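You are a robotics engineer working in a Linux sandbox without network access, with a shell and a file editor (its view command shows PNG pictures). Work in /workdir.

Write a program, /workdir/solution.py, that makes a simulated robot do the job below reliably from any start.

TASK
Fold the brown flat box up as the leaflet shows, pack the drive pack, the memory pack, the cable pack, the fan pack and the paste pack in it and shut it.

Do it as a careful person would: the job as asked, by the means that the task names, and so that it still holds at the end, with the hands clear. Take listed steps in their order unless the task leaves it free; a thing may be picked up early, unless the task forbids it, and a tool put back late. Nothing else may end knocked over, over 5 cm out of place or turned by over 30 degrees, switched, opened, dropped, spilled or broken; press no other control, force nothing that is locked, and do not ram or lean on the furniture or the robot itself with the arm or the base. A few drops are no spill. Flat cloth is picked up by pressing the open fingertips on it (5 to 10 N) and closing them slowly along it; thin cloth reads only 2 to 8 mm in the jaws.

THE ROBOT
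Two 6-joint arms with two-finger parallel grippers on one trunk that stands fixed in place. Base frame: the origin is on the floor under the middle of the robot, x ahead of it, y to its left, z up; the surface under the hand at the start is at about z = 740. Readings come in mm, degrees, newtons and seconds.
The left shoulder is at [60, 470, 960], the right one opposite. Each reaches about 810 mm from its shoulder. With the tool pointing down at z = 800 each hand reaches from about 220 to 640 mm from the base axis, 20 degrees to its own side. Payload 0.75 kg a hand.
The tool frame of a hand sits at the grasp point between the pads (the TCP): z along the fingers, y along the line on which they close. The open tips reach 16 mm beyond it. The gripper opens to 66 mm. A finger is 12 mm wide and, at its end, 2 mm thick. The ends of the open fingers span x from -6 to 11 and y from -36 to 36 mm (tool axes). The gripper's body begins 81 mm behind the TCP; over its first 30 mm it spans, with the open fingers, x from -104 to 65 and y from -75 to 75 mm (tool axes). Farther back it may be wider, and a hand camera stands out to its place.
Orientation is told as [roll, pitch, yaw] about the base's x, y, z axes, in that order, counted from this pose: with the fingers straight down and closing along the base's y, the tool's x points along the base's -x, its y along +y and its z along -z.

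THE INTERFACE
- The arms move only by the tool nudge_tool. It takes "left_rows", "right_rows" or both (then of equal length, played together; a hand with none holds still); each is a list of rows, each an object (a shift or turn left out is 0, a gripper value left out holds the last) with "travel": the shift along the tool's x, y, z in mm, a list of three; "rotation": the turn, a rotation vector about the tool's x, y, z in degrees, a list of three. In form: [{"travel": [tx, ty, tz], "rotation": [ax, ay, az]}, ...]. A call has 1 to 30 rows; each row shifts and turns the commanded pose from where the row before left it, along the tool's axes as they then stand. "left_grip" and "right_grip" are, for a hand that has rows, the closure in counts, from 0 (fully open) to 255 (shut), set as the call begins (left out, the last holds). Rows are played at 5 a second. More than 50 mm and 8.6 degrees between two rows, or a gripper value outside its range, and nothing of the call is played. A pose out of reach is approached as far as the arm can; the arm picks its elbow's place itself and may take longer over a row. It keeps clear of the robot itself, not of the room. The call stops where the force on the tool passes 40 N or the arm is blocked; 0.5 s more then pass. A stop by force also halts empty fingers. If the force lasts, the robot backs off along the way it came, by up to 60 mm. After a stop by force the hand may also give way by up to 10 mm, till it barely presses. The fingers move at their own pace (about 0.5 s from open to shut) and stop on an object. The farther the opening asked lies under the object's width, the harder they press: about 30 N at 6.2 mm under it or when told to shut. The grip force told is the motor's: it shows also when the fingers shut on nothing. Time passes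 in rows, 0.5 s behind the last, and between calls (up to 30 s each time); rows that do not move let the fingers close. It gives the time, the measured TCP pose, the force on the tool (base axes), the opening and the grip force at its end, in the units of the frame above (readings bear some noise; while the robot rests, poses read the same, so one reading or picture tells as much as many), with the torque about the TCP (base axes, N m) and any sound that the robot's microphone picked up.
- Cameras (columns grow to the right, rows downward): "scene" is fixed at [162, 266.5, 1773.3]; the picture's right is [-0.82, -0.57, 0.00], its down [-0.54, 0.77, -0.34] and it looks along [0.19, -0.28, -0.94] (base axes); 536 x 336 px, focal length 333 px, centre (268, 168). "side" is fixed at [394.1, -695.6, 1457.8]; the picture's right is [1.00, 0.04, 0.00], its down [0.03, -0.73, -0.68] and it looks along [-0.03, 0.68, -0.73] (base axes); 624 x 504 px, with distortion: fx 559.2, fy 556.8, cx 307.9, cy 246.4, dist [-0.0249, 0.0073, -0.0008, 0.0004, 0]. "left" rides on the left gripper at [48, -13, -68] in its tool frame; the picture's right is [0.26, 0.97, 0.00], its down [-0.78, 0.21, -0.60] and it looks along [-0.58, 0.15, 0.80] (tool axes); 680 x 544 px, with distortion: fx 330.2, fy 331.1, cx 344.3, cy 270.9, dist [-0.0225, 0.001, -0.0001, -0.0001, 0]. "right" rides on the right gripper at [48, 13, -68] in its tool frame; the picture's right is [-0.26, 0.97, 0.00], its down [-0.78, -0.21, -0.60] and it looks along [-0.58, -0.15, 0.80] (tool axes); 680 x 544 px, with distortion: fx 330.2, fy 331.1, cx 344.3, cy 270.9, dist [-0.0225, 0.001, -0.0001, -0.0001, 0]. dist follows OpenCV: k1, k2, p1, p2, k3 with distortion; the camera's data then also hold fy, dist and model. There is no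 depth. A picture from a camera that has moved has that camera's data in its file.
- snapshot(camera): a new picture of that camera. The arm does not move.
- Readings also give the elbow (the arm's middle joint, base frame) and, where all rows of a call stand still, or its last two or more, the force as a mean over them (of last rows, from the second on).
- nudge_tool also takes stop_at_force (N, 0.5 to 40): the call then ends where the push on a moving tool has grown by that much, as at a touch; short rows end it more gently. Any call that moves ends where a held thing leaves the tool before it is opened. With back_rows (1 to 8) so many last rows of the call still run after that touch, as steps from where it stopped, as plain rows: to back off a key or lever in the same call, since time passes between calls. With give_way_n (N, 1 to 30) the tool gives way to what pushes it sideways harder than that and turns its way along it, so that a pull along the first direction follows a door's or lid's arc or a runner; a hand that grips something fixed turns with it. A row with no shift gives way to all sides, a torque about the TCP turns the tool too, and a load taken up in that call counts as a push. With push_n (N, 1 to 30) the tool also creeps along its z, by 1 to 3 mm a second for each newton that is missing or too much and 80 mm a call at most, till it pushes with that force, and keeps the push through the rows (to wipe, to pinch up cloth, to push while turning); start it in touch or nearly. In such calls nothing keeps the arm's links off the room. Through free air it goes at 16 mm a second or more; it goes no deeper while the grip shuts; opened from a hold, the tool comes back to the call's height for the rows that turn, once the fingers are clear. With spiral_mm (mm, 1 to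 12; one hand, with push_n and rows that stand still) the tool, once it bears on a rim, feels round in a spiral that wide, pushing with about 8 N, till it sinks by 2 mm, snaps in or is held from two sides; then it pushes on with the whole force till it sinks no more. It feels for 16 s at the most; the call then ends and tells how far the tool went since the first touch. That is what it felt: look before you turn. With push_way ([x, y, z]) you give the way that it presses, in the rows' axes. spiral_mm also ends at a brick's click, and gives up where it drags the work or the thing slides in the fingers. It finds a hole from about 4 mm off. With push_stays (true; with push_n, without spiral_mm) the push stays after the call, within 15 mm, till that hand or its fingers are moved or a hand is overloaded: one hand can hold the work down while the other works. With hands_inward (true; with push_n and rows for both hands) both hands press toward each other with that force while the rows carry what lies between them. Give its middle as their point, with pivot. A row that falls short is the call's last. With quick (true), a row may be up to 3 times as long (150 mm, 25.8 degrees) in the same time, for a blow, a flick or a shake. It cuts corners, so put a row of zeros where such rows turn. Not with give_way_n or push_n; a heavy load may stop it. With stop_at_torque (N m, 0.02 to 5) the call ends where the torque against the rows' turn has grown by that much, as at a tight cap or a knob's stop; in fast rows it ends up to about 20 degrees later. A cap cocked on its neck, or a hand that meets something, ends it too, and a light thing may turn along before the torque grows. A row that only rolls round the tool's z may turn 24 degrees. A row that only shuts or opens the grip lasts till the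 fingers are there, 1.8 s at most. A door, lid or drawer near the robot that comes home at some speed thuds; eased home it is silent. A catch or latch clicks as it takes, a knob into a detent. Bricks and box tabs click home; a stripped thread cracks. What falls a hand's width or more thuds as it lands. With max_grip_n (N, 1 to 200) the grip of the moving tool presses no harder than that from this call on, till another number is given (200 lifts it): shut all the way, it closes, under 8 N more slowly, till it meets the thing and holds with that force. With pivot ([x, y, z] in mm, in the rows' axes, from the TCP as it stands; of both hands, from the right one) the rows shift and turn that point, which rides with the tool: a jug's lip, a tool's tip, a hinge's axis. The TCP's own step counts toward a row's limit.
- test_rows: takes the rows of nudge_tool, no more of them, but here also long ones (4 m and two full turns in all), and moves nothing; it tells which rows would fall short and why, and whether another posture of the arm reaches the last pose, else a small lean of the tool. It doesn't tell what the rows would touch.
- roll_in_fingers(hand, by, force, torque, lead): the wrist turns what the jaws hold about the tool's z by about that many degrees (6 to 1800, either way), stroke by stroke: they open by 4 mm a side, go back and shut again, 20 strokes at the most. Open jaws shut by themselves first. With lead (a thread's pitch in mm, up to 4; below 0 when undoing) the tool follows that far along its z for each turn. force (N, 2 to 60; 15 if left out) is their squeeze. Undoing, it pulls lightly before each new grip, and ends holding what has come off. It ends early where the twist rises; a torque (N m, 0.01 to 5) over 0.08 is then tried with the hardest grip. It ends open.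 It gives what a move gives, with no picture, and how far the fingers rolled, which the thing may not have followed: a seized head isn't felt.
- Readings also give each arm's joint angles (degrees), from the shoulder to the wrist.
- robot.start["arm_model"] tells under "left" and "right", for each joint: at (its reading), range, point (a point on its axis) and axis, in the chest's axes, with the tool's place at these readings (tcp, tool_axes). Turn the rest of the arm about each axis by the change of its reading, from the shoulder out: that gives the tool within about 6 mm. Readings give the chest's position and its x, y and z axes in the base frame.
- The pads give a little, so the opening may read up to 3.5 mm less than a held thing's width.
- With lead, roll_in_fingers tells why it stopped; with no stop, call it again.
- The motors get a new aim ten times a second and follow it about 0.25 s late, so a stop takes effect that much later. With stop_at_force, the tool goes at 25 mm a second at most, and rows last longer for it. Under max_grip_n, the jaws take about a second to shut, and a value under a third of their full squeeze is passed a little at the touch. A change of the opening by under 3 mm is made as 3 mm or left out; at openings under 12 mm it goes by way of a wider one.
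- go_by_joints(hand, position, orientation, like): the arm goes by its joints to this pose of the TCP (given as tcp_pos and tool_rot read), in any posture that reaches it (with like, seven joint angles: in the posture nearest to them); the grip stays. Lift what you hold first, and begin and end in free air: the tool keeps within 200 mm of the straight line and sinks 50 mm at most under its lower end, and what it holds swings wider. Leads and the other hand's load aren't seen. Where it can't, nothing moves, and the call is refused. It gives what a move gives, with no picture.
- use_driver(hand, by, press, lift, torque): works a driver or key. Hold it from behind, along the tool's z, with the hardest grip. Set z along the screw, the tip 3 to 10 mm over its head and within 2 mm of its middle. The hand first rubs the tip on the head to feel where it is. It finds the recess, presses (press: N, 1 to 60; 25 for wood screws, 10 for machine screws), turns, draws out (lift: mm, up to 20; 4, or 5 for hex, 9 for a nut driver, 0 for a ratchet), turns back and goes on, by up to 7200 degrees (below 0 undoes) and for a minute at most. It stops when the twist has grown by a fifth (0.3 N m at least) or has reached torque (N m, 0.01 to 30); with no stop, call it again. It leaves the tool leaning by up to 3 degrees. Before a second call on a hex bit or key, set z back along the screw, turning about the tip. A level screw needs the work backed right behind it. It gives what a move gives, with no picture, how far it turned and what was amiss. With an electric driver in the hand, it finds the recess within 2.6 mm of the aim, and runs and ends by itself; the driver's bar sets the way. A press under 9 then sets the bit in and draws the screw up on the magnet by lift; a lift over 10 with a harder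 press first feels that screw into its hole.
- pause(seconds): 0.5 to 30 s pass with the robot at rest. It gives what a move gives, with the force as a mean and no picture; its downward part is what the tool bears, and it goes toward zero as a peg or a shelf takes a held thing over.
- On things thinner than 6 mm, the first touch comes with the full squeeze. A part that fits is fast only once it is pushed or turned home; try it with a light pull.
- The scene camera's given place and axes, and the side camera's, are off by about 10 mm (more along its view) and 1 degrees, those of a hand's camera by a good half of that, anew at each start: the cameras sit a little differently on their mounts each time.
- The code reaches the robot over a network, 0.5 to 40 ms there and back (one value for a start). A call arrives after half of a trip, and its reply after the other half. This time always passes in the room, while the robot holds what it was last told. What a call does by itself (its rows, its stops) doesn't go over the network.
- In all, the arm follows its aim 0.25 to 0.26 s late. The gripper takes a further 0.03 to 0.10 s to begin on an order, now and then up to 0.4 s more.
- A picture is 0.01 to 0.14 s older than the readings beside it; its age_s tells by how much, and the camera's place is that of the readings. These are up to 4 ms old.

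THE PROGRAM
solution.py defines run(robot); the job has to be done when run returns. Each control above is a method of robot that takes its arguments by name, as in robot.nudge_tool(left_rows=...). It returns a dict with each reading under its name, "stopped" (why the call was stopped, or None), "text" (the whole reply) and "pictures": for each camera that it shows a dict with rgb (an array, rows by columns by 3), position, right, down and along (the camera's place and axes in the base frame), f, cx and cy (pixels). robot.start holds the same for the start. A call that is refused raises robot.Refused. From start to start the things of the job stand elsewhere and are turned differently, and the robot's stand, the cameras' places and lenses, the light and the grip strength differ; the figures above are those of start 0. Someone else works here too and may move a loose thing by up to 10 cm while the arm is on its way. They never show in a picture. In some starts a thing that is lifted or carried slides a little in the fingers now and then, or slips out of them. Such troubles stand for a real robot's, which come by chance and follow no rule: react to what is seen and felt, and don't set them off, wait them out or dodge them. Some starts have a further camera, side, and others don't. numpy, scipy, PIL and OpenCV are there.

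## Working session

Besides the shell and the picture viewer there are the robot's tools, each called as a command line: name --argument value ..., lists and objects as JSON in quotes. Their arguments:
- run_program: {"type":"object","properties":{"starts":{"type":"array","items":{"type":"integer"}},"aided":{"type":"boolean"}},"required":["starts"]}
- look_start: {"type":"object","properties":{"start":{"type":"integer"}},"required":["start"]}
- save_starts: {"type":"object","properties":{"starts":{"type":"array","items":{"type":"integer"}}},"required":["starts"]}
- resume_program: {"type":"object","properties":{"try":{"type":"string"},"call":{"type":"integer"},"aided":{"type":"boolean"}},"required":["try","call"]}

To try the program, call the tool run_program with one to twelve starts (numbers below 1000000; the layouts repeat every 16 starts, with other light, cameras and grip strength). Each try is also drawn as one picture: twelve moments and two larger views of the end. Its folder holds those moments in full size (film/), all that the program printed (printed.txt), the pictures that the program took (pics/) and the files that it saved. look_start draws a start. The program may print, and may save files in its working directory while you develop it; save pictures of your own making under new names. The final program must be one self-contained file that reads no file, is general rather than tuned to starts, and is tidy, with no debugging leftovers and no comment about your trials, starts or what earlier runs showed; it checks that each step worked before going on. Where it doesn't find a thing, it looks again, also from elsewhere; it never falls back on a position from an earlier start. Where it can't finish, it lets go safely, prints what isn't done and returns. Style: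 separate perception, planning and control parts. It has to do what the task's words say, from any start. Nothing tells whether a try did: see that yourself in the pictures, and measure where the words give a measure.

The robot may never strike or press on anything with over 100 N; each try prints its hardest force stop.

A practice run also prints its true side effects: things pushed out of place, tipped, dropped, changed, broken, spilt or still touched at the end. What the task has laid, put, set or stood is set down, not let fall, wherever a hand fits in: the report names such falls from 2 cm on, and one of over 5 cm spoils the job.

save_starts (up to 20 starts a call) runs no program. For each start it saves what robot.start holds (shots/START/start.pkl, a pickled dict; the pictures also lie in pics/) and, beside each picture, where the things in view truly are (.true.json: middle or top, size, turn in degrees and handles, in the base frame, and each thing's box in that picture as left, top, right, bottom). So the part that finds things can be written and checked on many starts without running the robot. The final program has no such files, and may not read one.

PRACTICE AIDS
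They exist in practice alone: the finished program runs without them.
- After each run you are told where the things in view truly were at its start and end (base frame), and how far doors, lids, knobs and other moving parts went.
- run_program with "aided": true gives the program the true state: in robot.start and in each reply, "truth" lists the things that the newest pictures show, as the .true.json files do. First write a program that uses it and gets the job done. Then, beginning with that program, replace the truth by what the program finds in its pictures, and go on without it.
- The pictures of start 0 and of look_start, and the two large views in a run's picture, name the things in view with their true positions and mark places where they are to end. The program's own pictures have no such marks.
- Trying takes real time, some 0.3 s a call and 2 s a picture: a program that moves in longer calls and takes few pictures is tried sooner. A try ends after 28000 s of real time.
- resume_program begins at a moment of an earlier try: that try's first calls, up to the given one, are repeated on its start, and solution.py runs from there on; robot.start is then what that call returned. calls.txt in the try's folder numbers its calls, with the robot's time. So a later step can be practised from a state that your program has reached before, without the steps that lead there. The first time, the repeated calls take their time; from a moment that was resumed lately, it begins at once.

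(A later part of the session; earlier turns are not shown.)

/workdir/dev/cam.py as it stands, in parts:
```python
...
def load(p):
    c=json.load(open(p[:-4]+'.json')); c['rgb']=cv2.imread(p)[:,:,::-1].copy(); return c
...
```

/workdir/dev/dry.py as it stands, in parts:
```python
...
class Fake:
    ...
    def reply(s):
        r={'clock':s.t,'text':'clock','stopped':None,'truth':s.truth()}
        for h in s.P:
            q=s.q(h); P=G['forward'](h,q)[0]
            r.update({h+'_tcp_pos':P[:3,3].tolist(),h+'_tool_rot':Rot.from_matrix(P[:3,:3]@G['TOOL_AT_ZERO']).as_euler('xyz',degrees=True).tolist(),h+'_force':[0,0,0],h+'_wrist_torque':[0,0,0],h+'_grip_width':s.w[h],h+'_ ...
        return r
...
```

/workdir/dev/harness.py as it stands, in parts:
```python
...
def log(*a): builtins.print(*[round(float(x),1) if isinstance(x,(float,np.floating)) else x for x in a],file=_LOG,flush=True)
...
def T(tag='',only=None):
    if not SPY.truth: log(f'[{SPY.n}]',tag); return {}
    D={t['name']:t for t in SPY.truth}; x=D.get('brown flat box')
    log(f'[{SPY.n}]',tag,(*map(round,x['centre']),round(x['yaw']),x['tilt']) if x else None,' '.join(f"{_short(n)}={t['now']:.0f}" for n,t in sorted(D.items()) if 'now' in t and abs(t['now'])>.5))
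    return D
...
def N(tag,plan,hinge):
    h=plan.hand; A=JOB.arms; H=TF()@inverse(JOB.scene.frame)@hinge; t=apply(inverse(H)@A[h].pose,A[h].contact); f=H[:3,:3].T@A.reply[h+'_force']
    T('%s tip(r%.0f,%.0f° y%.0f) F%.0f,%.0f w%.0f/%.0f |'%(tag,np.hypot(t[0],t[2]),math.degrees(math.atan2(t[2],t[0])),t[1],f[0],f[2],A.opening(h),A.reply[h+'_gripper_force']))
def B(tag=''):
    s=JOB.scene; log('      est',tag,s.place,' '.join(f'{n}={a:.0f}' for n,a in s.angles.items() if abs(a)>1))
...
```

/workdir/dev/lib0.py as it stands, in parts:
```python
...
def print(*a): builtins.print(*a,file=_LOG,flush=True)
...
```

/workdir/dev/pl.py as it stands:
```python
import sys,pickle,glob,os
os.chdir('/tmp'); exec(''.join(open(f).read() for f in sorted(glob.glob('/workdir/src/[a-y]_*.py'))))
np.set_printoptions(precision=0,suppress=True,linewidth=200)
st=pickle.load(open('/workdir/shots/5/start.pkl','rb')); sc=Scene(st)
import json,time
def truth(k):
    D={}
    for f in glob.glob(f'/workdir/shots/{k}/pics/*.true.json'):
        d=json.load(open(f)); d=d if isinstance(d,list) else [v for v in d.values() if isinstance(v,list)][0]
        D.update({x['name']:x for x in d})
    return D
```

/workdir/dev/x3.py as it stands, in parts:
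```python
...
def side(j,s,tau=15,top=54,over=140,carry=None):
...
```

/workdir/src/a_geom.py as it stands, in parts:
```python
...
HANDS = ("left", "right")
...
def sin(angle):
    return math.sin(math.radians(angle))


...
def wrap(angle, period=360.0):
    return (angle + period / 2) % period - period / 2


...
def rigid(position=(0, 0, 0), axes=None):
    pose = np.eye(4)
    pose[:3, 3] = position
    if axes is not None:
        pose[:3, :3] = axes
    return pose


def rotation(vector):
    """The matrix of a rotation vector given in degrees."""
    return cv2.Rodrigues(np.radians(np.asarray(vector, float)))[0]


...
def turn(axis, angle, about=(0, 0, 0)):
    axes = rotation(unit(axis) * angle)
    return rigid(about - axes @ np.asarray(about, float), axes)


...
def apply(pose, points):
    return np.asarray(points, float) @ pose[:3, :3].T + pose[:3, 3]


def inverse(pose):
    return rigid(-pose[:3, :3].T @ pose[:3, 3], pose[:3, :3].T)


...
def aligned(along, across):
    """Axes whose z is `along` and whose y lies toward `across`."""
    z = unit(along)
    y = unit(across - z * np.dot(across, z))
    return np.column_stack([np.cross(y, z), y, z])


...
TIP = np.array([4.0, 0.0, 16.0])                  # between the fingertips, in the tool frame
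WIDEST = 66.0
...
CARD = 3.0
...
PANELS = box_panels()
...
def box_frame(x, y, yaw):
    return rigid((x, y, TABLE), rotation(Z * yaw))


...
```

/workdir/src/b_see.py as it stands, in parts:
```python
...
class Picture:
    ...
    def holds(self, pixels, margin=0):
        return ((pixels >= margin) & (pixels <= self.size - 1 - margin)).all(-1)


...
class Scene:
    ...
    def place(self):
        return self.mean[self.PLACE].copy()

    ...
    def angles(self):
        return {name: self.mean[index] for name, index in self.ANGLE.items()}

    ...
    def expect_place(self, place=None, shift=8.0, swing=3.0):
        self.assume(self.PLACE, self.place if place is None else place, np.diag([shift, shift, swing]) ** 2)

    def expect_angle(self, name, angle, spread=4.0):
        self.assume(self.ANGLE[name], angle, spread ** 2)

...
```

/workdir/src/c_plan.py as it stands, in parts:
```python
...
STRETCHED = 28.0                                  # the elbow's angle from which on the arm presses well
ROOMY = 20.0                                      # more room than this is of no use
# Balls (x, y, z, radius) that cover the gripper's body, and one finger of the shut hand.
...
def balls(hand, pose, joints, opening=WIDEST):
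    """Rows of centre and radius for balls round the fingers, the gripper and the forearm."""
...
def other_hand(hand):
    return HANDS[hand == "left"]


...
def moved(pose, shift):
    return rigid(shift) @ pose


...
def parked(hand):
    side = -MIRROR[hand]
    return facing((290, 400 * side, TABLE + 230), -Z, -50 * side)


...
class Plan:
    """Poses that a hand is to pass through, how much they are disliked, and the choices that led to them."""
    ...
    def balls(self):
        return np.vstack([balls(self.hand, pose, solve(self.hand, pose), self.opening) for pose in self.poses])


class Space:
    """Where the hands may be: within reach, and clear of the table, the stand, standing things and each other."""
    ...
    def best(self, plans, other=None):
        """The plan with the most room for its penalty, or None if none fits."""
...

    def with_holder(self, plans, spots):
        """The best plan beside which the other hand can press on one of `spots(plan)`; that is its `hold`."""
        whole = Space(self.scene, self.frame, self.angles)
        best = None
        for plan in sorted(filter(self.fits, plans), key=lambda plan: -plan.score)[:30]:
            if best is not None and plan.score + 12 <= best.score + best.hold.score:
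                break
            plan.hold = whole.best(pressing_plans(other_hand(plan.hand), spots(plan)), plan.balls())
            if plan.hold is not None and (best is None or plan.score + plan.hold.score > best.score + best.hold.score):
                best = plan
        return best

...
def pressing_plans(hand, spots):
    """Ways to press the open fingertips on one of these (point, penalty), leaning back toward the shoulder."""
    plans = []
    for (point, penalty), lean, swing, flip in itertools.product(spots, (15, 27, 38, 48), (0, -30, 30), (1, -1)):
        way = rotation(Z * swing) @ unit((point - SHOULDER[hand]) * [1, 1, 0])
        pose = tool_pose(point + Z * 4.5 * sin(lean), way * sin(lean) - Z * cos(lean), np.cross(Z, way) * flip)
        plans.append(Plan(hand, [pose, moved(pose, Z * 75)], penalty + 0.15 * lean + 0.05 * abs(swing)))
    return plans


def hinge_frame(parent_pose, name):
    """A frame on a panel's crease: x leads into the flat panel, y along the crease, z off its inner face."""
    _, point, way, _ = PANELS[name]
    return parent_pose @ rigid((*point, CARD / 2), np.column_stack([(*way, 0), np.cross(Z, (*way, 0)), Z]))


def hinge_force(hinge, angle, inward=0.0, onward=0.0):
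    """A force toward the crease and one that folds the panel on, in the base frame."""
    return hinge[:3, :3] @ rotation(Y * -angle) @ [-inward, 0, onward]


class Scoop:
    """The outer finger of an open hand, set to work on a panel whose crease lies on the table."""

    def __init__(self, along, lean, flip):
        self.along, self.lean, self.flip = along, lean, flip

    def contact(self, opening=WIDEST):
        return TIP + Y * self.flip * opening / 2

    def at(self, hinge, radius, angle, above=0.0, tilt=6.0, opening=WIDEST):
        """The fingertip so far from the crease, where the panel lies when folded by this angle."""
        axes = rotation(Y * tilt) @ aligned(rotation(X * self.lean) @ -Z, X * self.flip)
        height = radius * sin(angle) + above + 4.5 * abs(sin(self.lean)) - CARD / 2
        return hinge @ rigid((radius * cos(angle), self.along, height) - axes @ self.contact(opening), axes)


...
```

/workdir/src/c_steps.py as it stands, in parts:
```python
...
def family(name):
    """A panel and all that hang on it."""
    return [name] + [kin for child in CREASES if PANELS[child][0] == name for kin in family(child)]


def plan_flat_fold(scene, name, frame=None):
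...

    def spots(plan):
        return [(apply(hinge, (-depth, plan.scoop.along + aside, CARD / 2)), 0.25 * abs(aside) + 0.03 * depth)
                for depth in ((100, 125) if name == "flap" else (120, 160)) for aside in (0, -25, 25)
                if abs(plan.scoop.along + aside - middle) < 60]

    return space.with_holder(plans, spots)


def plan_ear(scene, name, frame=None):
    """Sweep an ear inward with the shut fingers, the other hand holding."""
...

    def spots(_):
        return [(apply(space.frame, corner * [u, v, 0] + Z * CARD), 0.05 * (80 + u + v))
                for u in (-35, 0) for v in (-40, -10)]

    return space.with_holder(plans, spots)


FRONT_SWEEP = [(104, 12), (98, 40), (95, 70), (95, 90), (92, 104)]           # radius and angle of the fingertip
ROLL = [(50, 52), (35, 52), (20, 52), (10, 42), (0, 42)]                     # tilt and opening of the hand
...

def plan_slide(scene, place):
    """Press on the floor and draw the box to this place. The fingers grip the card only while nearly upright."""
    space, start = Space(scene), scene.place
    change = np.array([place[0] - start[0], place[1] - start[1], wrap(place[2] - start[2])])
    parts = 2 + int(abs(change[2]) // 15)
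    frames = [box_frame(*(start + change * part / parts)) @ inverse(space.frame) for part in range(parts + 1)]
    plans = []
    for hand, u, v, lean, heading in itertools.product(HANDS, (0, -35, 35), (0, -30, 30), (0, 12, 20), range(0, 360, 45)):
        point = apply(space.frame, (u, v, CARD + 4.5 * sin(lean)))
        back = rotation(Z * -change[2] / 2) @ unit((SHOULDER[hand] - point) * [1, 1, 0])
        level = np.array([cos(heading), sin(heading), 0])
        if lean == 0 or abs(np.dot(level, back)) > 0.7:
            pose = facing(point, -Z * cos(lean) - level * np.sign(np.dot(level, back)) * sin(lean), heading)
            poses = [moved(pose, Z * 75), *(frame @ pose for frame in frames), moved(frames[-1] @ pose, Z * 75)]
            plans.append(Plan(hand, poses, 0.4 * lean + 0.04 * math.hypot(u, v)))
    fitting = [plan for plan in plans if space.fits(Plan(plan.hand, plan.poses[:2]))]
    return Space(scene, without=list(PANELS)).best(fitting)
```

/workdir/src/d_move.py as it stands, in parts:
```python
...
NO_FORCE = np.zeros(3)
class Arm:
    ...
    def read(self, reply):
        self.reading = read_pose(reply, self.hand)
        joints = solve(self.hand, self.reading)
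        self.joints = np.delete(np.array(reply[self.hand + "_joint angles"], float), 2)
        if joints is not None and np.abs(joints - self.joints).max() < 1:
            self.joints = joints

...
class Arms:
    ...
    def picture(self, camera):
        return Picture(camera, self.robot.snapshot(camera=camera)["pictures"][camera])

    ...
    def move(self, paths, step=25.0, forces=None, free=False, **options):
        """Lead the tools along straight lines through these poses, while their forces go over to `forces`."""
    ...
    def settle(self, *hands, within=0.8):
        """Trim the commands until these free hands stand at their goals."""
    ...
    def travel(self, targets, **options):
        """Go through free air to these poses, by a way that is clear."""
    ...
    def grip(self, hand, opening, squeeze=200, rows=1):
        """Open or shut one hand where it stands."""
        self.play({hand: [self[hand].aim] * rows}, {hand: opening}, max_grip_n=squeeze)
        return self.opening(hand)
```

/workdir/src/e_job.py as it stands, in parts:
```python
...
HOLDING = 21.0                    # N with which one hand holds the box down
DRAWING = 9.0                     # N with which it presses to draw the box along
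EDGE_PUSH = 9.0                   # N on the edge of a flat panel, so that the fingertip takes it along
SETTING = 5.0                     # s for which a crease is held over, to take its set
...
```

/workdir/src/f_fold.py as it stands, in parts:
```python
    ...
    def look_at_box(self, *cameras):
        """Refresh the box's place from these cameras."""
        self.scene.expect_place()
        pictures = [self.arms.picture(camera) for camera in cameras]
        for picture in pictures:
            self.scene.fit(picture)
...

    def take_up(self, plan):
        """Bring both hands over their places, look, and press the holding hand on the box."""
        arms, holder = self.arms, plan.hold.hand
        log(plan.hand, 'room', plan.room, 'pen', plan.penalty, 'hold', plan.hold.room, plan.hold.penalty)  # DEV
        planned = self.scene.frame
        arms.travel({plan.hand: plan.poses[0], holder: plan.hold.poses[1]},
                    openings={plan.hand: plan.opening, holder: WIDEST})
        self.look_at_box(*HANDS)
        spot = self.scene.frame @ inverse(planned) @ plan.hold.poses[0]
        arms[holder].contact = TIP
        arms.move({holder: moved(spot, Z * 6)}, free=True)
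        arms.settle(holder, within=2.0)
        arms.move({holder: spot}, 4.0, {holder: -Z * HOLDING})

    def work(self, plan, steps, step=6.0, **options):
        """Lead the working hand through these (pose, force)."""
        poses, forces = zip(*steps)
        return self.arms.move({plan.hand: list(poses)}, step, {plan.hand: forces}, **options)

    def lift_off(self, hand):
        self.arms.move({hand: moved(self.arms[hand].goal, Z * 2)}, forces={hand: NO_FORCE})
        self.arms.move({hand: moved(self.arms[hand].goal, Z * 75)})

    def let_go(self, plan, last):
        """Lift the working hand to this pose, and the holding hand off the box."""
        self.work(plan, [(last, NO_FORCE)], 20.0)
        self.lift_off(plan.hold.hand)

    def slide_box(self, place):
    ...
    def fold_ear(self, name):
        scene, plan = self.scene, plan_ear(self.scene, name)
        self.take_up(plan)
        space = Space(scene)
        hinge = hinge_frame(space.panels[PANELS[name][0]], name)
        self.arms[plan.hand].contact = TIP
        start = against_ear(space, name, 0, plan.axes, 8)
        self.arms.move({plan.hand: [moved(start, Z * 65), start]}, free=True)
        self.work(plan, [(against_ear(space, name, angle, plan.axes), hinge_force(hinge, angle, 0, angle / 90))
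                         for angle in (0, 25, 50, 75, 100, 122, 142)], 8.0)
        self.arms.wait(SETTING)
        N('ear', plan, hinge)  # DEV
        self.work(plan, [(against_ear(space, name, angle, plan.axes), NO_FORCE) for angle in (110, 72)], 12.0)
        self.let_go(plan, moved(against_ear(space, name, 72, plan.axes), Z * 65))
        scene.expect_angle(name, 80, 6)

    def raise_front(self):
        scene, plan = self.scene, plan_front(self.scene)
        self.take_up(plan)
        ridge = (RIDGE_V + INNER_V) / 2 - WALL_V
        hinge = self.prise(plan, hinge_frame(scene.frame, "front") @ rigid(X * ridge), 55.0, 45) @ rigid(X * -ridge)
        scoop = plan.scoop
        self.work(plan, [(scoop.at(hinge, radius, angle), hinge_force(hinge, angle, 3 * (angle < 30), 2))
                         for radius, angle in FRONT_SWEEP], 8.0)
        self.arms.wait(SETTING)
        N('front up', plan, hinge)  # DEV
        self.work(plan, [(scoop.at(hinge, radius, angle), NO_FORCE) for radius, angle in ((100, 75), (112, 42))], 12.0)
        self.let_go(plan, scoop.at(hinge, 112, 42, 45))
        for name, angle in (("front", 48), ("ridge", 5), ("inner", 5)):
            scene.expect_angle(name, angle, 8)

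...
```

```bash
cd /workdir; cat dev/x4.py dev/xc.py; cat runs/016*/log.txt | cut -c1-210 | head -40; python3 - <<'E'
import json,glob
d=json.load(open(glob.glob('/workdir/shots/0/pics/*side.true.json')[0]))
d=d if isinstance(d,list) else [v for v in d.values() if isinstance(v,list)][0]
for x in d:
    if any(k in x['name'] for k in('flap','left side','drive')): print(x)
print([x['name'] for x in d])
E
ls v | head -80 | tr '\n' ' '
```

```text
def astride(panel_pose,name,along,reach,angle,lean,flip,at=TIP,aside=0.0):
    """A tool pose at a crease: the tool lies as a panel folded by `angle` would, pointing at the crease,
    with its point `at` that far from the crease and `aside` toward the panel's outer face."""
    point,axis=crease_line(name); out=np.array([*PANELS[name][2],0.])
    upright=tool_pose(point+along*axis+reach*Z+aside*out,rotation(out*lean)@-Z,out*flip,at)
    return panel_pose@turn(axis,angle-90,point)@upright
def prise_pose(F,name,height,tilt,lean,flip,w=WIDEST,inside=8.):
    point,axis=crease_line(name); out=np.array([*PANELS[name][2],0.])
    foot=point-inside*out+Z*(CARD/2+height+4*abs(sin(lean)))
    at=TIP-Y*flip*w/2
    return F@turn(axis,tilt,foot)@tool_pose(foot,rotation(out*lean)@-Z,out*flip,at)

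TN={'side-':'left side','side+':'right side','wing-':'left lid wing','wing+':'right lid wing','flap':'lid flap','inner':'inner wall'}
def trial(j,name,press,sq,t0=-2,leans=range(-20,21,5),hands=HANDS,tilts=(8,26,40,54),along=0,inside=8,cap=200,bias=0):
    sc,A=j.scene,j.arms; ax=crease_line(name)[1]; out=np.array([*PANELS[name][2],0.])
    F=lambda: sc.frame@rigid(np.abs(ax)*along)
    pl=best_plan(sc,[(h,[prise_pose(F(),name,z,t,l,f) for z,t in((60,-2),(0,-2),(0,16),(0,32),(0,54))],abs(l),l,f) for h in hands for l in leans for f in(1,-1)])
    if pl is None: log('noplan',name); return
    h,P,_,lean,flip=pl; tag=f'{name} {h[0]} {lean}'
    o=other_hand(h)
    if apart(A[o].goal,parked(o))[0]>20: A.travel({o:parked(o)})
    A.travel({h:P[0]}); sc.expect_place(); sc.fit(A.picture(h))
    A.move({h:prise_pose(F(),name,8,t0,lean,flip,inside=inside)},free=True); A.settle(h); A[h].contact=TIP-Y*flip*30
    A.move({h:prise_pose(F(),name,0,t0,lean,flip,inside=inside)},step=4,forces={h:-Z*press}); o=[]
    def rec():
        if not SPY.truth: return
        D={t['name']:t for t in SPY.truth}; x=D['brown flat box']; Fr=box_frame(*x['centre'][:2],x['yaw']); w=A.opening(h)
        a=apply(inverse(Fr)@A[h].pose,TIP-Y*flip*w/2)-crease_line(name)[0]
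        o.append('%.0f/%.0f/a%.0f/F%.0f/g%.0f'%(D.get('brown flat box '+TN[name],{'now':-9})['now'],w,a@out,A.reply[h+'_force'][2],A.reply[h+'_gripper_force']))
    rec(); w=A.grip(h,0,8,4); rec()
    for t in tilts:
        A.move({h:prise_pose(F(),name,0,t,lean,flip,w-max(t,0)/12,inside=inside)},step=6,openings={h:w-sq-(3.1 if t>25 else 0)},max_grip_n=cap,forces={h:-Z*press-sc.frame[:3,:3]@out*bias}); rec()
        if A.reply[h+'_gripper_force']<1.5: break
    log(tag,' '.join(o))
    A.move({h:moved(A[h].goal,Z*1)},forces={h:NO_FORCE}); A.grip(h,66); A.move({h:moved(A[h].goal,Z*70)})
def main(j):
    if RESUME is None: j.calibrate(); B(); CK('cal')
    for n,al,i in(('side-',0,9),('wing+',240,10),('flap',0,10),('side+',-30,9),('inner',0,9),('wing-',240,10)):
        trial(j,n,18,8,-2.5,along=al,inside=i,cap=12,bias=5)
def astride(panel_pose,name,along,reach,angle,lean,flip,at=TIP,aside=0.0):
    """A tool pose at a crease: the tool lies as a panel folded by `angle` would, pointing at the crease,
    with its point `at` that far from the crease and `aside` toward the panel's outer face."""
    point,axis=crease_line(name); out=np.array([*PANELS[name][2],0.])
    upright=tool_pose(point+along*axis+reach*Z+aside*out,rotation(out*lean)@-Z,out*flip,at)
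    return panel_pose@turn(axis,angle-90,point)@upright
def prise_pose(F,name,height,tilt,lean,flip,w=WIDEST,inside=8.):
    point,axis=crease_line(name); out=np.array([*PANELS[name][2],0.])
    foot=point-inside*out+Z*(CARD/2+height+4*abs(sin(lean)))
    at=TIP-Y*flip*w/2
    return F@turn(axis,tilt,foot)@tool_pose(foot,rotation(out*lean)@-Z,out*flip,at)
side- right 0 -1 press 8 sq 7 t0 -2
   0/65.6/a-5.9,2.1/F11/g0 0/58.0/a-5.1,1.9/F11/g8 9/56.8/a-3.7,2.2/F12/g4 18/56.2/a-3.9,2.4/F12/g8 2/42.6/a-1.0,3.0/F6/g0
noplan wing-
wing+ left 0 1 press 13 sq 7 t0 -3
   0/65.2/a-6.4,1.2/F20/g0 0/51.6/a-4.0,1.2/F23/g7 11/50.8/a-6.1,1.7/F7/g5 0/33.4/a-5.6,1.7/F8/g0
flap left 0 -1 press 8 sq 12 t0 -3
   0/65.6/a-4.7,1.8/F17/g0 0/46.8/a-2.1,1.5/F17/g9 11/46.4/a-1.3,1.7/F18/g10 19/46.0/a-1.3,1.8/F17/g10 28/45.6/a-1.3,2.0/F17/g9 34/42.4/a1.2,2.4/F15/g10 42/42.2/a1.0,2.5/F17/g9 50/42.0/a0.2,2.8/F17/g10 58/41.6/
noplan side+
inner right 0 1 press 5 sq 5 t0 -4
   -0/66.0/a-8.9,3.2/F14/g0 0/48.8/a6.8,1.8/F15/g4 0/28.2/a6.2,1.9/F2/g0
{'name': 'drive pack', 'centre': [545.0, 363.0, 748.0], 'size': [46.0, 90.0, 17.0], 'yaw': 126.0, 'tilt': 0, 'foot_top_z': [740.0, 757.0], 'box': [371, 105, 417, 133]}
{'name': 'brown flat box lid flap', 'centre': [344.0, 274.0, 741.0], 'handles': [[342.0, 289.0, 741.0]], 'moves': 'turns', 'axis': [0.99, 0.17, 0.0], 'pivot': [348.0, 252.0, 741.0], 'now': 0.0, 'shut_open': [90.0, 0.0], 'box': [259, 134, 346, 153]}
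{'name': 'brown flat box left side', 'centre': [273.0, -67.0, 741.0], 'moves': 'turns', 'axis': [-0.17, 0.99, 0.0], 'pivot': [299.0, -63.0, 741.0], 'now': 0.0, 'shut_open': [90.0, 0.0], 'box': [234, 227, 271, 304]}
['brown flat box', 'drive pack', 'brown flat box inside', 'memory pack', 'cable pack', 'fan pack', 'paste pack', 'brown flat box lid', 'brown flat box back wall', 'brown flat box left lid wing', 'brown flat box left back ear', 'brown flat box lid flap', 'brown flat box right lid wing', 'brown flat box left side', 'brown flat box right back ear', 'brown flat box left front ear']
a.png b.png leaf.png mos.png scenes0.png scenes1.png sides0.png 
```

```bash
cd /workdir; for d in runs/017* runs/018* runs/019* runs/020*; do echo "== $d"; grep -v -E '^ +(!!|est)|^CK' $d/log.txt | cut -c1-200 | head -8; done; python3 - <<'E'
import json,glob
d=json.load(open(glob.glob('/workdir/shots/0/pics/*side.true.json')[0]))
d=d if isinstance(d,list) else [v for v in d.values() if isinstance(v,list)][0]
for x in d:
    if x['name'] in('brown flat box inside','brown flat box'): print(x)
E
```

```text
== runs/017_start5
[(60, 60.0), (50, 50.0), (30, 30.0), (10, 10.0), (66, 66.0)]
side- right 0 -1 press 12 sq 2.5 t0 -2
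   0/65.6/a-6.0,2.0/F22/g0 0/58.8/a-5.0,2.0/F18/g6 6/58.6/a-5.3,1.9/F20/g5 17/58.0/a-5.6,2.3/F21/g3 6/55.6/a-6.0,2.6/F19/g0
wing+ left 0 1 press 12 sq 2 t0 -2
   0/66.0/a-13.9,1.3/F19/g0 0/58.6/a-12.2,1.1/F18/g6 8/58.2/a-12.4,1.6/F4/g5 0/56.4/a-13.7,1.8/F5/g0
flap left 0 -1 press 8 sq 2 t0 -2
   0/65.2/a-5.6,1.6/F10/g0 0/50.2/a-5.0,1.7/F8/g5 1/48.2/a-4.5,1.6/F9/g0
side+ right 15 -1 press 12 sq 3 t0 -2
== runs/018_start5
side- right 0 -1 press 12 sq 4.5 t0 -2
   0/66.0/a-6.1,2.1/F17/g0 0/58.8/a-5.1,2.0/F14/g5 6/58.4/a-5.3,2.0/F18/g12 16/57.0/a-4.9,2.3/F18/g8 0/53.0/a-3.6,2.7/F18/g0
wing+ left 0 1 press 12 sq 8 t0 -2
   0/66.0/a-7.5,1.1/F20/g0 0/60.0/a-7.6,1.3/F21/g3 0/52.0/a-6.8,1.7/F11/g0
flap left 0 -1 press 12 sq 6 t0 -2
   0/65.4/a-4.6,1.3/F21/g0 0/49.2/a-4.0,1.5/F15/g7 6/46.2/a-1.4,1.6/F20/g10 16/45.8/a-1.3,1.8/F20/g9 28/45.4/a-1.9,2.0/F20/g7 6/38.4/a3.5,2.4/F18/g0
side+ right 15 -1 press 14 sq 5 t0 -2
   0/65.0/a-11.0,1.9/F21/g0 0/62.8/a-10.2,1.9/F21/g3 6/60.2/a-8.6,1.9/F14/g7 16/59.6/a-8.6,2.5/F13/g6 5/57.0/a-8.9,2.8/F13/g0
== runs/019_start10
cal left (187, 4)
cal right (159, 0)
cal left (129, 0)
cal right (94, 0)
cal left (75, 1)
cal right (60, 4)
cal left (178, 3)
cal right (160, 0)
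== runs/019_start5
cal left (149, 10)
cal right (158, 6)
cal left (81, 7)
cal right (104, 1)
cal left (56, 7)
cal right (61, 8)
cal left (165, 7)
cal right (168, 1)
== runs/019_start7
cal left (134, 12)
cal right (110, 8)
cal left (92, 7)
cal right (86, 1)
cal left (59, 7)
cal right (63, 6)
cal left (115, 1)
cal right (145, 0)
== runs/020_start10
cal left (185, 4)
cal right (158, 0)
cal left (130, 0)
cal right (94, 0)
cal left (71, 1)
cal right (62, 3)
cal left (178, 0)
cal right (160, 0)
== runs/020_start5
cal left (149, 10)
cal right (156, 6)
cal left (82, 7)
cal right (101, 3)
cal left (57, 7)
cal right (60, 6)
cal left (165, 7)
cal right (164, 3)
{'name': 'brown flat box', 'centre': [399.0, -46.0, 741.0], 'size': [203.0, 173.0, 3.0], 'yaw': 10.0, 'tilt': 0, 'foot_top_z': [740.0, 743.0], 'box': [263, 216, 395, 301]}
{'name': 'brown flat box inside', 'top': [399.0, -44.0, 743.0], 'size': [176.0, 136.0], 'yaw': 10.0}
```

View /workdir/v/leaf.png

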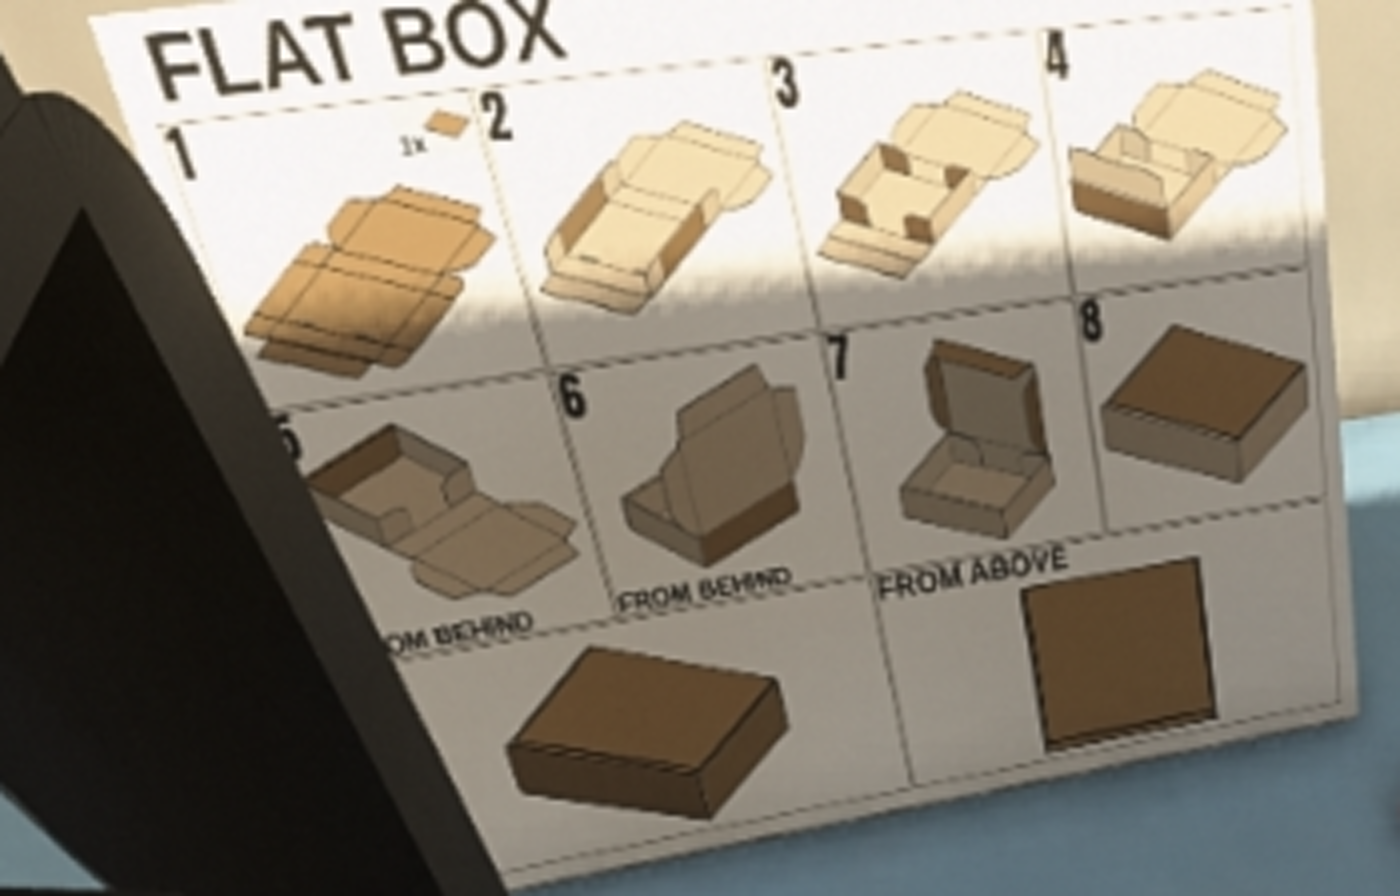

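```bash
cd /workdir; for d in runs/019* runs/020*; do echo "== $d"; grep -E '^(side|wing|flap|inner|noplan)' $d/log.txt | cut -c1-200 ; done; grep -E 'pushed|prised|over' runs/022*/log.txt runs/023*/log.txt runs/027*/log.txt -h | cut -c1-170
```

```text
== runs/019_start10
side- r -15 0/66/a-5/F25/g0 0/58/a-5/F25/g6 11/56/a-5/F25/g10 0/46/a-4/F21/g0
noplan wing+
flap l -15 0/66/a-5/F26/g0 0/59/a-4/F26/g5 0/52/a-3/F26/g0
side+ r 20 0/65/a-8/F30/g0 0/60/a-7/F23/g7 10/58/a-5/F21/g10 0/49/a-5/F21/g0
inner r 10 0/65/a-9/F28/g0 -0/57/a-8/F22/g9 6/57/a-9/F26/g10 16/56/a-9/F25/g9 35/54/a-9/F29/g9 54/52/a-8/F28/g9
noplan wing-
== runs/019_start5
side- r 0 0/66/a-4/F21/g0 -0/57/a-4/F20/g8 12/57/a-3/F21/g10 0/47/a-2/F20/g0
wing+ l 0 0/65/a-14/F26/g0 0/64/a-14/F23/g5 0/54/a-14/F21/g0
flap l 0 0/65/a-5/F26/g0 0/50/a-5/F21/g9 13/50/a-6/F27/g10 33/48/a-5/F27/g9 49/47/a-6/F29/g9 64/44/a-5/F28/g10
side+ r 15 0/66/a-9/F29/g0 -0/60/a-8/F26/g6 10/58/a-7/F16/g10 0/49/a-7/F17/g0
inner r 0 0/65/a-7/F24/g0 -0/57/a-7/F24/g9 6/57/a-7/F25/g10 16/56/a-7/F25/g10 34/54/a-6/F28/g9 55/51/a-4/F26/g9
wing- l 0 0/66/a-11/F23/g0 0/55/a-7/F20/g9 13/54/a-7/F23/g9 36/52/a-7/F24/g10 52/50/a-8/F27/g9 69/47/a-8/F27/g9
== runs/019_start7
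side- r -10 0/65/a-4/F26/g0 0/58/a-3/F22/g10 11/57/a-3/F28/g10 31/56/a-3/F28/g10 46/54/a-3/F28/g8 56/49/a2/F28/g10
wing+ l -15 0/65/a-10/F25/g0 0/62/a-9/F24/g6 0/56/a-10/F13/g0
flap l -10 0/66/a-10/F29/g0 0/48/a-10/F23/g9 12/48/a-10/F23/g10 32/47/a-11/F26/g9 47/45/a-11/F29/g9 59/44/a-9/F29/g10
noplan side+
inner r 5 0/66/a-1/F26/g0 0/58/a-1/F23/g5 6/57/a-1/F26/g10 17/56/a-2/F29/g9 35/54/a-1/F30/g9 57/52/a-1/F28/g10
wing- l 0 -0/65/a24/F27/g0 -0/19/a24/F21/g5 -0/10/a23/F25/g0
== runs/020_start10
side+ right -40 25 1 hold 5.5
noplan wing+
== runs/020_start5
side- right -40 -5 1 hold 7.8
side+ right -40 25 1 hold 5.5
wing+ left 240 0 -1 hold 7.5
    push=-0(r53,-3° F17,7 H24 d1,0) arc=16(r52,13° F13,-9 H25 d1,0) arc=35(r52,32° F13,-4 H23 d1,0) out=13(r62,2° F-1,2 H26 d1,0) in=12(r50,-3° F10,4 H23 d1,0) 90=90(r39,
    in=69(r49,-1° F9,5 H25 d0,0) 90=98(r41,95° F8,-0 H23 d0,0) over=139(r40,135° F11,11 H21 d0,0) wait=140(r40,137° F10,8 H21 d0,0) back=83(r50,49° F-7,-3 H23 d1,0)
    in=83(r50,-2° F13,10 H20 d0,0) 90=99(r40,95° F8,2 H20 d0,0) over=140(r38,135° F12,13 H23 d0,0) back=84(r50,46° F-6,-5 H21 d0,0)
    push=0(r51,2° F29,1 H27 d0,0) arc=8(r52,11° F27,-6 H26 d5,-2) arc=26(r53,28° F27,-2 H29 d6,-2) out=6(r64,4° F-13,4 H23 d6,-2) in=6(r55,2° F17,1 H27 d6,-2) 90=82(r39,7
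    push=0(r48,0° F19,2 H29 d2,0) arc=4(r47,4° F25,-6 H25 d5,1) arc=16(r47,16° F28,-4 H22 d7,2) out=1(r62,0° F-11,2 H22 d7,2) in=1(r54,-0° F15,2 H22 d7,2) 90=74(r36,62° F
    push=-0(r39,-3° F17,5 H32 d1,0) arc=6(r40,10° F13,-6 H32 d1,0) arc=11(r42,24° F15,-7 H29 d1,-1) out=0(r45,-2° F-1,3 H21 d1,-1) in=-0(r39,-4° F11,5 H22 d1,-1) 90=15(r3
[31] prised tip(r51,30° y-26) F13,-4 w66/0 | (441, -101, 741, 3, 0) -side=33
[35] over tip(r38,135° y-27) F10,8 w66/0 | (442, -101, 741, 3, 0) -bear=-10 -fear=-10 -side=140
[54] prised tip(r16,20° y-9) F7,-3 w66/0 | (429, -104, 741, -1, 0) -side=78
[58] over tip(r34,167° y-26) F10,-5 w66/0 | (429, -105, 741, -1, 0) -side=78
[113] prised tip(r64,31° y-1) F7,-5 w66/1 | (425, -89, 741, 1, 0) fwall=10 innerwall=8 -bear=102 -fear=77 -side=72 walltop=8
[38] pushed tip(r54,-3° y8) F15,6 w66/0 | (436, -53, 741, 7, 0) 
[40] prised tip(r59,33° y6) F9,-5 w66/0 | (441, -51, 741, 8, 0) -side=41
[44] over tip(r33,127° y3) F12,10 w66/0 | (441, -51, 741, 8, 0) -bear=-16 -fear=-16 -side=142
[95] pushed tip(r59,-1° y-7) F9,9 w66/0 | (508, -85, 741, 8, 0) -bear=63 -fear=15 +bear=1 walltop=1
[97] prised tip(r65,32° y-8) F3,-7 w66/0 | (503, -56, 742, 7, 0) fwall=9 innerwall=9 -bear=63 -fear=17 +bear=1 walltop=10
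```

```bash
cd /workdir
python3 - <<'E'
import re
p='/workdir/src/c_plan.py'; s=open(p).read()
s=s.replace('''    def with_holder(self, plans, spots):
        """The best plan beside which the other hand can press on one of `spots(plan)`; that is its `hold`."""''','''    def with_holder(self, plans, holds):
        """The best plan beside which the other hand can take one of `holds(hand, plan)`; that is its `hold`."""''')
s=s.replace("whole.best(pressing_plans(other_hand(plan.hand), spots(plan)), plan.balls())","whole.best(holds(other_hand(plan.hand), plan), plan.balls())")
s=s.replace("penalty + 0.15 * lean + 0.05 * abs(swing)))\n    return plans\n",'''penalty + 0.15 * lean + 0.05 * abs(swing), wall=None))
    return plans


def pinching_plans(hand, space, walls=("side+", "side-")):
    """Ways to take one of these walls between the fingers, if it stands."""
    plans = []
    for wall, along, lean, flip in itertools.product(walls, (0, -25, 25, -50, 50), range(-45, 46, 15), (1, -1)):
        if space.angles[wall] > 62:
            axes = aligned(rotation(Z * lean) @ -X, Z * flip)
            upright = hinge_frame(space.frame, wall) @ turn(Y, -87)
            pose = upright @ rigid((14 + 5 * abs(sin(lean)), along, 0) - axes @ TIP, axes)
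            plans.append(Plan(hand, [pose, moved(pose, Z * 70)], 0.08 * abs(lean) + 0.03 * abs(along), PINCH, wall=wall))
    return plans
''')
s=s.replace("ROOMY = 20.0 ","PINCH = 44.0                                      # the opening with which a hand comes down over a wall\nROOMY = 20.0 ")
s=s.replace('''    """The outer finger of an open hand, set to work on a panel whose crease lies on the table."""

    def __init__(self, along, lean, flip):
        self.along, self.lean, self.flip = along, lean, flip

    def contact(self, opening=WIDEST):
        return TIP + Y * self.flip * opening / 2
''','''    """One finger, the outer (1) or the inner (-1), set to work on a panel whose crease is level."""

    def __init__(self, along, lean, flip, finger=1):
        self.along, self.lean, self.flip, self.finger = along, lean, flip, finger

    def contact(self, opening=WIDEST):
        return TIP + Y * self.flip * self.finger * opening / 2
''')
open(p,'w').write(s)

p='/workdir/src/c_steps.py'; s=open(p).read()
s=s.replace('''    def spots(plan):
        return [(apply(hinge, (-depth, plan.scoop.along + aside, CARD / 2)), 0.25 * abs(aside) + 0.03 * depth)
                for depth in ((100, 125) if name == "flap" else (120, 160)) for aside in (0, -25, 25)
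                if abs(plan.scoop.along + aside - middle) < 60]

    return space.with_holder(plans, spots)
''','''    def holds(hand, plan):
        return pressing_plans(hand, [
            (apply(hinge, (-depth, plan.scoop.along + aside, CARD / 2)), 0.12 * abs(aside) + 0.06 * depth)
            for depth in ((80, 100) if name == "flap" else (95, 120)) for aside in (0, -25, 25, -50, 50)
            if abs(plan.scoop.along + aside - middle) < 60])

    return space.with_holder(plans, holds)
''')
s=s.replace('''    def spots(_):
        return [(apply(space.frame, corner * [u, v, 0] + Z * CARD), 0.05 * (80 + u + v))
                for u in (-35, 0) for v in (-40, -10)]

    return space.with_holder(plans, spots)
''','''    return space.with_holder(plans, lambda hand, _: pinching_plans(hand, space, [PANELS[name][0]]))
''')
a=s.index("FRONT_SWEEP = "); b=s.index("def plan_slide")
s=s[:a]+'''LIFT = 45.0                       # how far the box is lifted for a finger to get under it
RIDGE = rigid((-3.0, 0.0, 55.0))                  # from the front wall's crease to its top, when it stands
# The inner finger's way: radius and angle about the crease, then about the ridge with the hand's tilt and opening.
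FRONT_SWEEP = [(88, 22), (88, 45), (88, 70), (90, 90)]
ROLL = [(37, 118, 40, 25), (38, 150, 40, 50), (38, 180, 32, 50), (37, 208, 15, 39), (36, 225, 2, 31)]


def plan_front(scene, frame=None):
    """Get under the front panels while the other hand lifts the box, raise them and roll them over."""
    space = Space(scene, frame, without=family("front") + ["front ear+", "front ear-"])
    hinge = hinge_frame(space.frame, "front")
    plans = []
    for hand, along, lean, flip in itertools.product(HANDS, (0, -25, 25), range(-20, 21, 10), (1, -1)):
        scoop = Scoop(along, lean, flip, -1)
        poses = [scoop.at(hinge, 135, 0, above, 40, 0) for above in (75, 8)] + [scoop.at(hinge, 88, 70, 0, 40, 0)]
        poses += [scoop.at(hinge @ RIDGE, radius, angle, 0, *grip) for radius, angle, *grip in ROLL[1::3]]
        poses += [scoop.at(hinge, 14, 100, above, 0, 12) for above in (0, 70)]
        plans.append(Plan(hand, poses, 0.4 * abs(lean) + 0.05 * abs(along), 20.0, scoop=scoop))
    return space.with_holder(plans, lambda hand, _: pinching_plans(hand, space))


def box_way(start, end):
    """The moves that take the box from one place to another, bit by bit."""
    change = np.array([end[0] - start[0], end[1] - start[1], wrap(end[2] - start[2])])
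    parts = 2 + int(abs(change[2]) // 15)
    return [box_frame(*(start + change * part / parts)) @ inverse(box_frame(*start)) for part in range(parts + 1)]


def plan_carry(scene, place):
    """Take the box by a standing wall and draw it to this place."""
    space, plans = Space(scene), []
    for plan in filter(space.fits, [plan for hand in HANDS for plan in pinching_plans(hand, space)]):
        way = [move @ plan.poses[0] for move in box_way(scene.place, place)]
        plans.append(Plan(plan.hand, [*way, moved(way[-1], Z * 70)], plan.penalty + ROOMY - plan.room, PINCH, hold=plan))
    return Space(scene, without=list(PANELS)).best(plans)


'''+s[b:]
open(p,'w').write(s)

p='/workdir/src/f_fold.py'; s=open(p).read()
a=s.index("    def take_up"); b=s.index("    def work(")
s=s[:a]+'''    def take_hold(self, hold, press=HOLDING):
        """From above its place, press a hand on the box, or take a wall between its fingers and press that down."""
        arms, hand = self.arms, hold.hand
        spot = self.scene.frame @ inverse(hold.frame) @ hold.poses[0]
        arms[hand].contact = TIP
        if hold.wall is None:
            arms.move({hand: moved(spot, Z * 6)}, free=True)
            arms.settle(hand, within=2.0)
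            arms.move({hand: spot}, 4.0, {hand: -Z * press})
        else:
            arms.move({hand: [moved(spot, Z * 50), spot]}, 15.0, free=True)
            arms.settle(hand, within=2.0)
            arms.grip(hand, 0, rows=2)
            log('pinch', arms.opening(hand), arms.reply[hand + '_gripper_force'])  # DEV
            if press:
                arms.move({hand: spot}, 4.0, {hand: -Z * press})

    def take_up(self, plan, press=HOLDING):
        """Bring both hands over their places, look, and take hold of the box."""
        hold = plan.hold
        log(plan.hand, 'room', plan.room, 'pen', plan.penalty, 'hold', hold.wall, hold.room, hold.penalty)  # DEV
        hold.frame = self.scene.frame
        self.arms.travel({plan.hand: plan.poses[0], hold.hand: hold.poses[1]},
                         openings={plan.hand: plan.opening, hold.hand: hold.opening})
        self.look_at_box(*HANDS)
        self.take_hold(hold, press)
        self.look_at_box(plan.hand)
        B('held'); T('held')  # DEV

'''+s[b:]
s=s.replace('''    def lift_off(self, hand):
        self.arms.move({hand: moved(self.arms[hand].goal, Z * 2)}, forces={hand: NO_FORCE})
        self.arms.move({hand: moved(self.arms[hand].goal, Z * 75)})
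''','''    def lift_off(self, hand, opening=None):
        self.arms.move({hand: moved(self.arms[hand].goal, Z * 1)}, forces={hand: NO_FORCE})
        if opening is not None:
            self.arms.grip(hand, opening)
        self.arms.move({hand: moved(self.arms[hand].goal, Z * 72)})
''')
s=s.replace("        self.lift_off(plan.hold.hand)\n",'''        self.lift_off(plan.hold.hand, plan.hold.wall and PINCH)

    def carry_box(self, place):
        """Draw the box over the table to this place, by a standing wall."""
        scene, arms = self.scene, self.arms
        plan = plan_carry(scene, place)
        hand, plan.hold.frame = plan.hand, scene.frame
        log('carry', hand, plan.hold.wall, scene.place, '->', np.array(place), plan.room, plan.penalty)  # DEV
        arms.travel({hand: plan.hold.poses[1], other_hand(hand): parked(other_hand(hand))}, openings={hand: PINCH})
        self.look_at_box(hand)
        self.take_hold(plan.hold, 0)
        start = arms[hand].goal
        way = [move @ start for move in box_way(scene.place, place)]
        arms.move({hand: [moved(pose, Z * 4) for pose in way] + way[-1:]}, 12.0, free=True)
        arms.settle(hand, within=3.0)
        frame = arms[hand].pose @ inverse(start) @ scene.frame
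        self.lift_off(hand, PINCH)
        scene.expect_place((*frame[:2, 3], math.degrees(math.atan2(frame[1, 0], frame[0, 0]))))
        B('felt')  # DEV
        self.look_at_box("scene", hand)
        B('seen'); T('carried')  # DEV
''')
s=s.replace('''        scene, plan = self.scene, plan_ear(self.scene, name)
        self.take_up(plan)
        space = Space(scene)
''','''        scene, plan = self.scene, plan_ear(self.scene, name)
        self.take_up(plan, 8.0)
        space = Space(scene, angles={plan.hold.wall: 87})
''')
s=s.replace("for angle in (0, 25, 50, 75, 100, 122, 142)], 8.0)","for angle in (0, 25, 50, 75, 100, 120, 138)], 8.0)")
a=s.index("    def raise_front")
s=s[:a]+'''    def fold_front(self):
        scene, arms, plan = self.scene, self.arms, plan_front(self.scene)
        self.take_up(plan, 0)
        hand, holder, scoop = plan.hand, plan.hold.hand, plan.scoop
        hinge, down = hinge_frame(scene.frame, "front"), arms[holder].goal
        arms[hand].contact = scoop.contact(0)
        arms.move({holder: moved(down, Z * LIFT), hand: scoop.at(hinge, 135, 0, 8, 40, 0)}, 15.0, openings={hand: 0})
        N('lifted', plan, hinge); arms.picture(hand)  # DEV
        arms.move({hand: scoop.at(hinge, 94, 0, 8, 40, 0)}, 10.0)
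        N('under', plan, hinge)  # DEV
        arms.move({holder: down, hand: scoop.at(hinge, *FRONT_SWEEP[0], 0, 40, 0)}, 5.0,
                  {hand: hinge_force(hinge, 60, 0, 3)})
        arms.move({holder: down}, forces={holder: -Z * 15})
        N('down', plan, hinge)  # DEV
        for radius, angle in FRONT_SWEEP[1:]:
            self.work(plan, [(scoop.at(hinge, radius, angle, 0, 40, 0), hinge_force(hinge, angle, 0, 3))], 8.0)
            N('up', plan, hinge)  # DEV
        for radius, angle, tilt, opening in ROLL:
            arms[hand].contact = scoop.contact(opening)
            self.work(plan, [(scoop.at(hinge @ RIDGE, radius, angle, 0, tilt, opening),
                              hinge_force(hinge, min(angle, 180), 0, 6))], 5.0, openings={hand: opening})
            N('roll', plan, hinge @ RIDGE)  # DEV
        arms[hand].contact = TIP
        astride = [scoop.at(hinge @ rigid(X * -3), height, 90, 0, 0, 0) for height in (22, 9)]
        self.work(plan, [(astride[0], -Z * 4)], 3.0, openings={hand: 0})
        N('shut', plan, hinge)  # DEV
        arms.grip(hand, 17)
        self.work(plan, [(astride[1], NO_FORCE)], 5.0)
        arms.grip(hand, 0, rows=3)
        N('low', plan, hinge)  # DEV
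        arms.grip(hand, 34)
        N('open', plan, hinge)  # DEV
        self.let_go(plan, moved(arms[hand].goal, Z * 75))
        for name in family("front") + ["side+", "side-", "front ear+", "front ear-"]:
            scene.expect_angle(name, 90, 1.5)
'''
open(p,'w').write(s)
p='/workdir/src/e_job.py'; s=open(p).read()
s=s.replace("EDGE_PUSH = 9.0 ","EDGE_PUSH = 11.0"); open(p,'w').write(s)
E
cat > dev/f3.py <<'E'
exec(open('/workdir/dev/pl.py').read())
def show(tag,fn,*a):
    t=time.time(); p=fn(sc,*a)
    print(tag,None if p is None else (p.hand[0],round(p.room),round(p.penalty),p.hold.wall,round(p.hold.room),round(p.hold.penalty)),end=' | ')
for place in((439,-99,3),(400,-100,0),(380,-60,0),(400,-150,0),(380,-20,0)):
    sc.mean[33:]=0; sc.expect_place(place); print('\n',place)
    show('s-',plan_flat_fold,'side-'); sc.expect_angle('side-',82)
    show('s+',plan_flat_fold,'side+'); sc.expect_angle('side+',82)
    for n in('back ear-','back ear+','front ear-','front ear+'): show(n,plan_ear,n); sc.expect_angle(n,80)
    show('front',plan_front)
    for n in family('front'): sc.expect_angle(n,90)
    for n in('wing-','wing+','flap'): show(n,plan_flat_fold,n)
E
time python3 dev/f3.py
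```

```text
 (439, -99, 3)
s- ('r', 20, 3, None, 1, 20) | s+ ('r', 9, 11, None, 19, 19) | back ear- ('l', 20, 6, 'side-', 17, 4) | back ear+ None | front ear- ('r', 20, 2, 'side-', 16, 4) | front ear+ None | front ('r', 20, 0, 'side-', 18, 2) | wing- ('r', 17, 10, None, 15, 20) | wing+ ('l', 20, 7, None, 20, 19) | flap ('l', 20, 6, None, 18, 19) | 
 (400, -100, 0)
s- None | s+ ('r', 20, 7, None, 20, 20) | back ear- ('l', 7, 2, 'side-', 17, 4) | back ear+ ('l', 13, 7, 'side+', 18, 3) | front ear- ('r', 15, 7, 'side-', 18, 3) | front ear+ None | front ('r', 20, 0, 'side-', 18, 2) | wing- ('l', 2, 7, None, 16, 20) | wing+ ('l', 20, 6, None, 20, 19) | flap ('l', 20, 9, None, 20, 19) | 
 (380, -60, 0)
s- None | s+ ('r', 20, 7, None, 20, 20) | back ear- ('l', 7, 7, 'side-', 2, 3) | back ear+ ('l', 17, 2, 'side+', 17, 4) | front ear- ('r', 7, 7, 'side-', 2, 3) | front ear+ ('r', 20, 2, 'side+', 14, 4) | front ('r', 20, 0, 'side+', 14, 4) | wing- None | wing+ ('l', 20, 3, None, 15, 20) | flap ('l', 20, 9, None, 13, 19) | 
 (400, -150, 0)
s- None | s+ ('r', 20, 6, None, 19, 20) | back ear- ('l', 2, 7, 'side-', 18, 3) | back ear+ None | front ear- ('r', 15, 7, 'side-', 18, 3) | front ear+ None | front ('r', 20, 0, 'side-', 18, 3) | wing- ('l', 2, 6, None, 9, 19) | wing+ ('l', 20, 7, None, 20, 19) | flap ('l', 20, 5, None, 14, 21) | 
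 (380, -20, 0)
s- None | s+ ('r', 20, 11, None, 20, 19) | back ear- ('l', 12, 10, 'side-', 2, 4) | back ear+ ('l', 20, 2, 'side+', 17, 4) | front ear- ('r', 7, 7, 'side-', 2, 3) | front ear+ ('r', 20, 2, 'side+', 17, 4) | front ('r', 20, 0, 'side+', 18, 3) | wing- None | wing+ ('l', 20, 1, None, 4, 20) | flap ('l', 20, 6, None, 5, 18) | 
real	0m19.119s
user	0m18.745s
sys	0m0.127s
```

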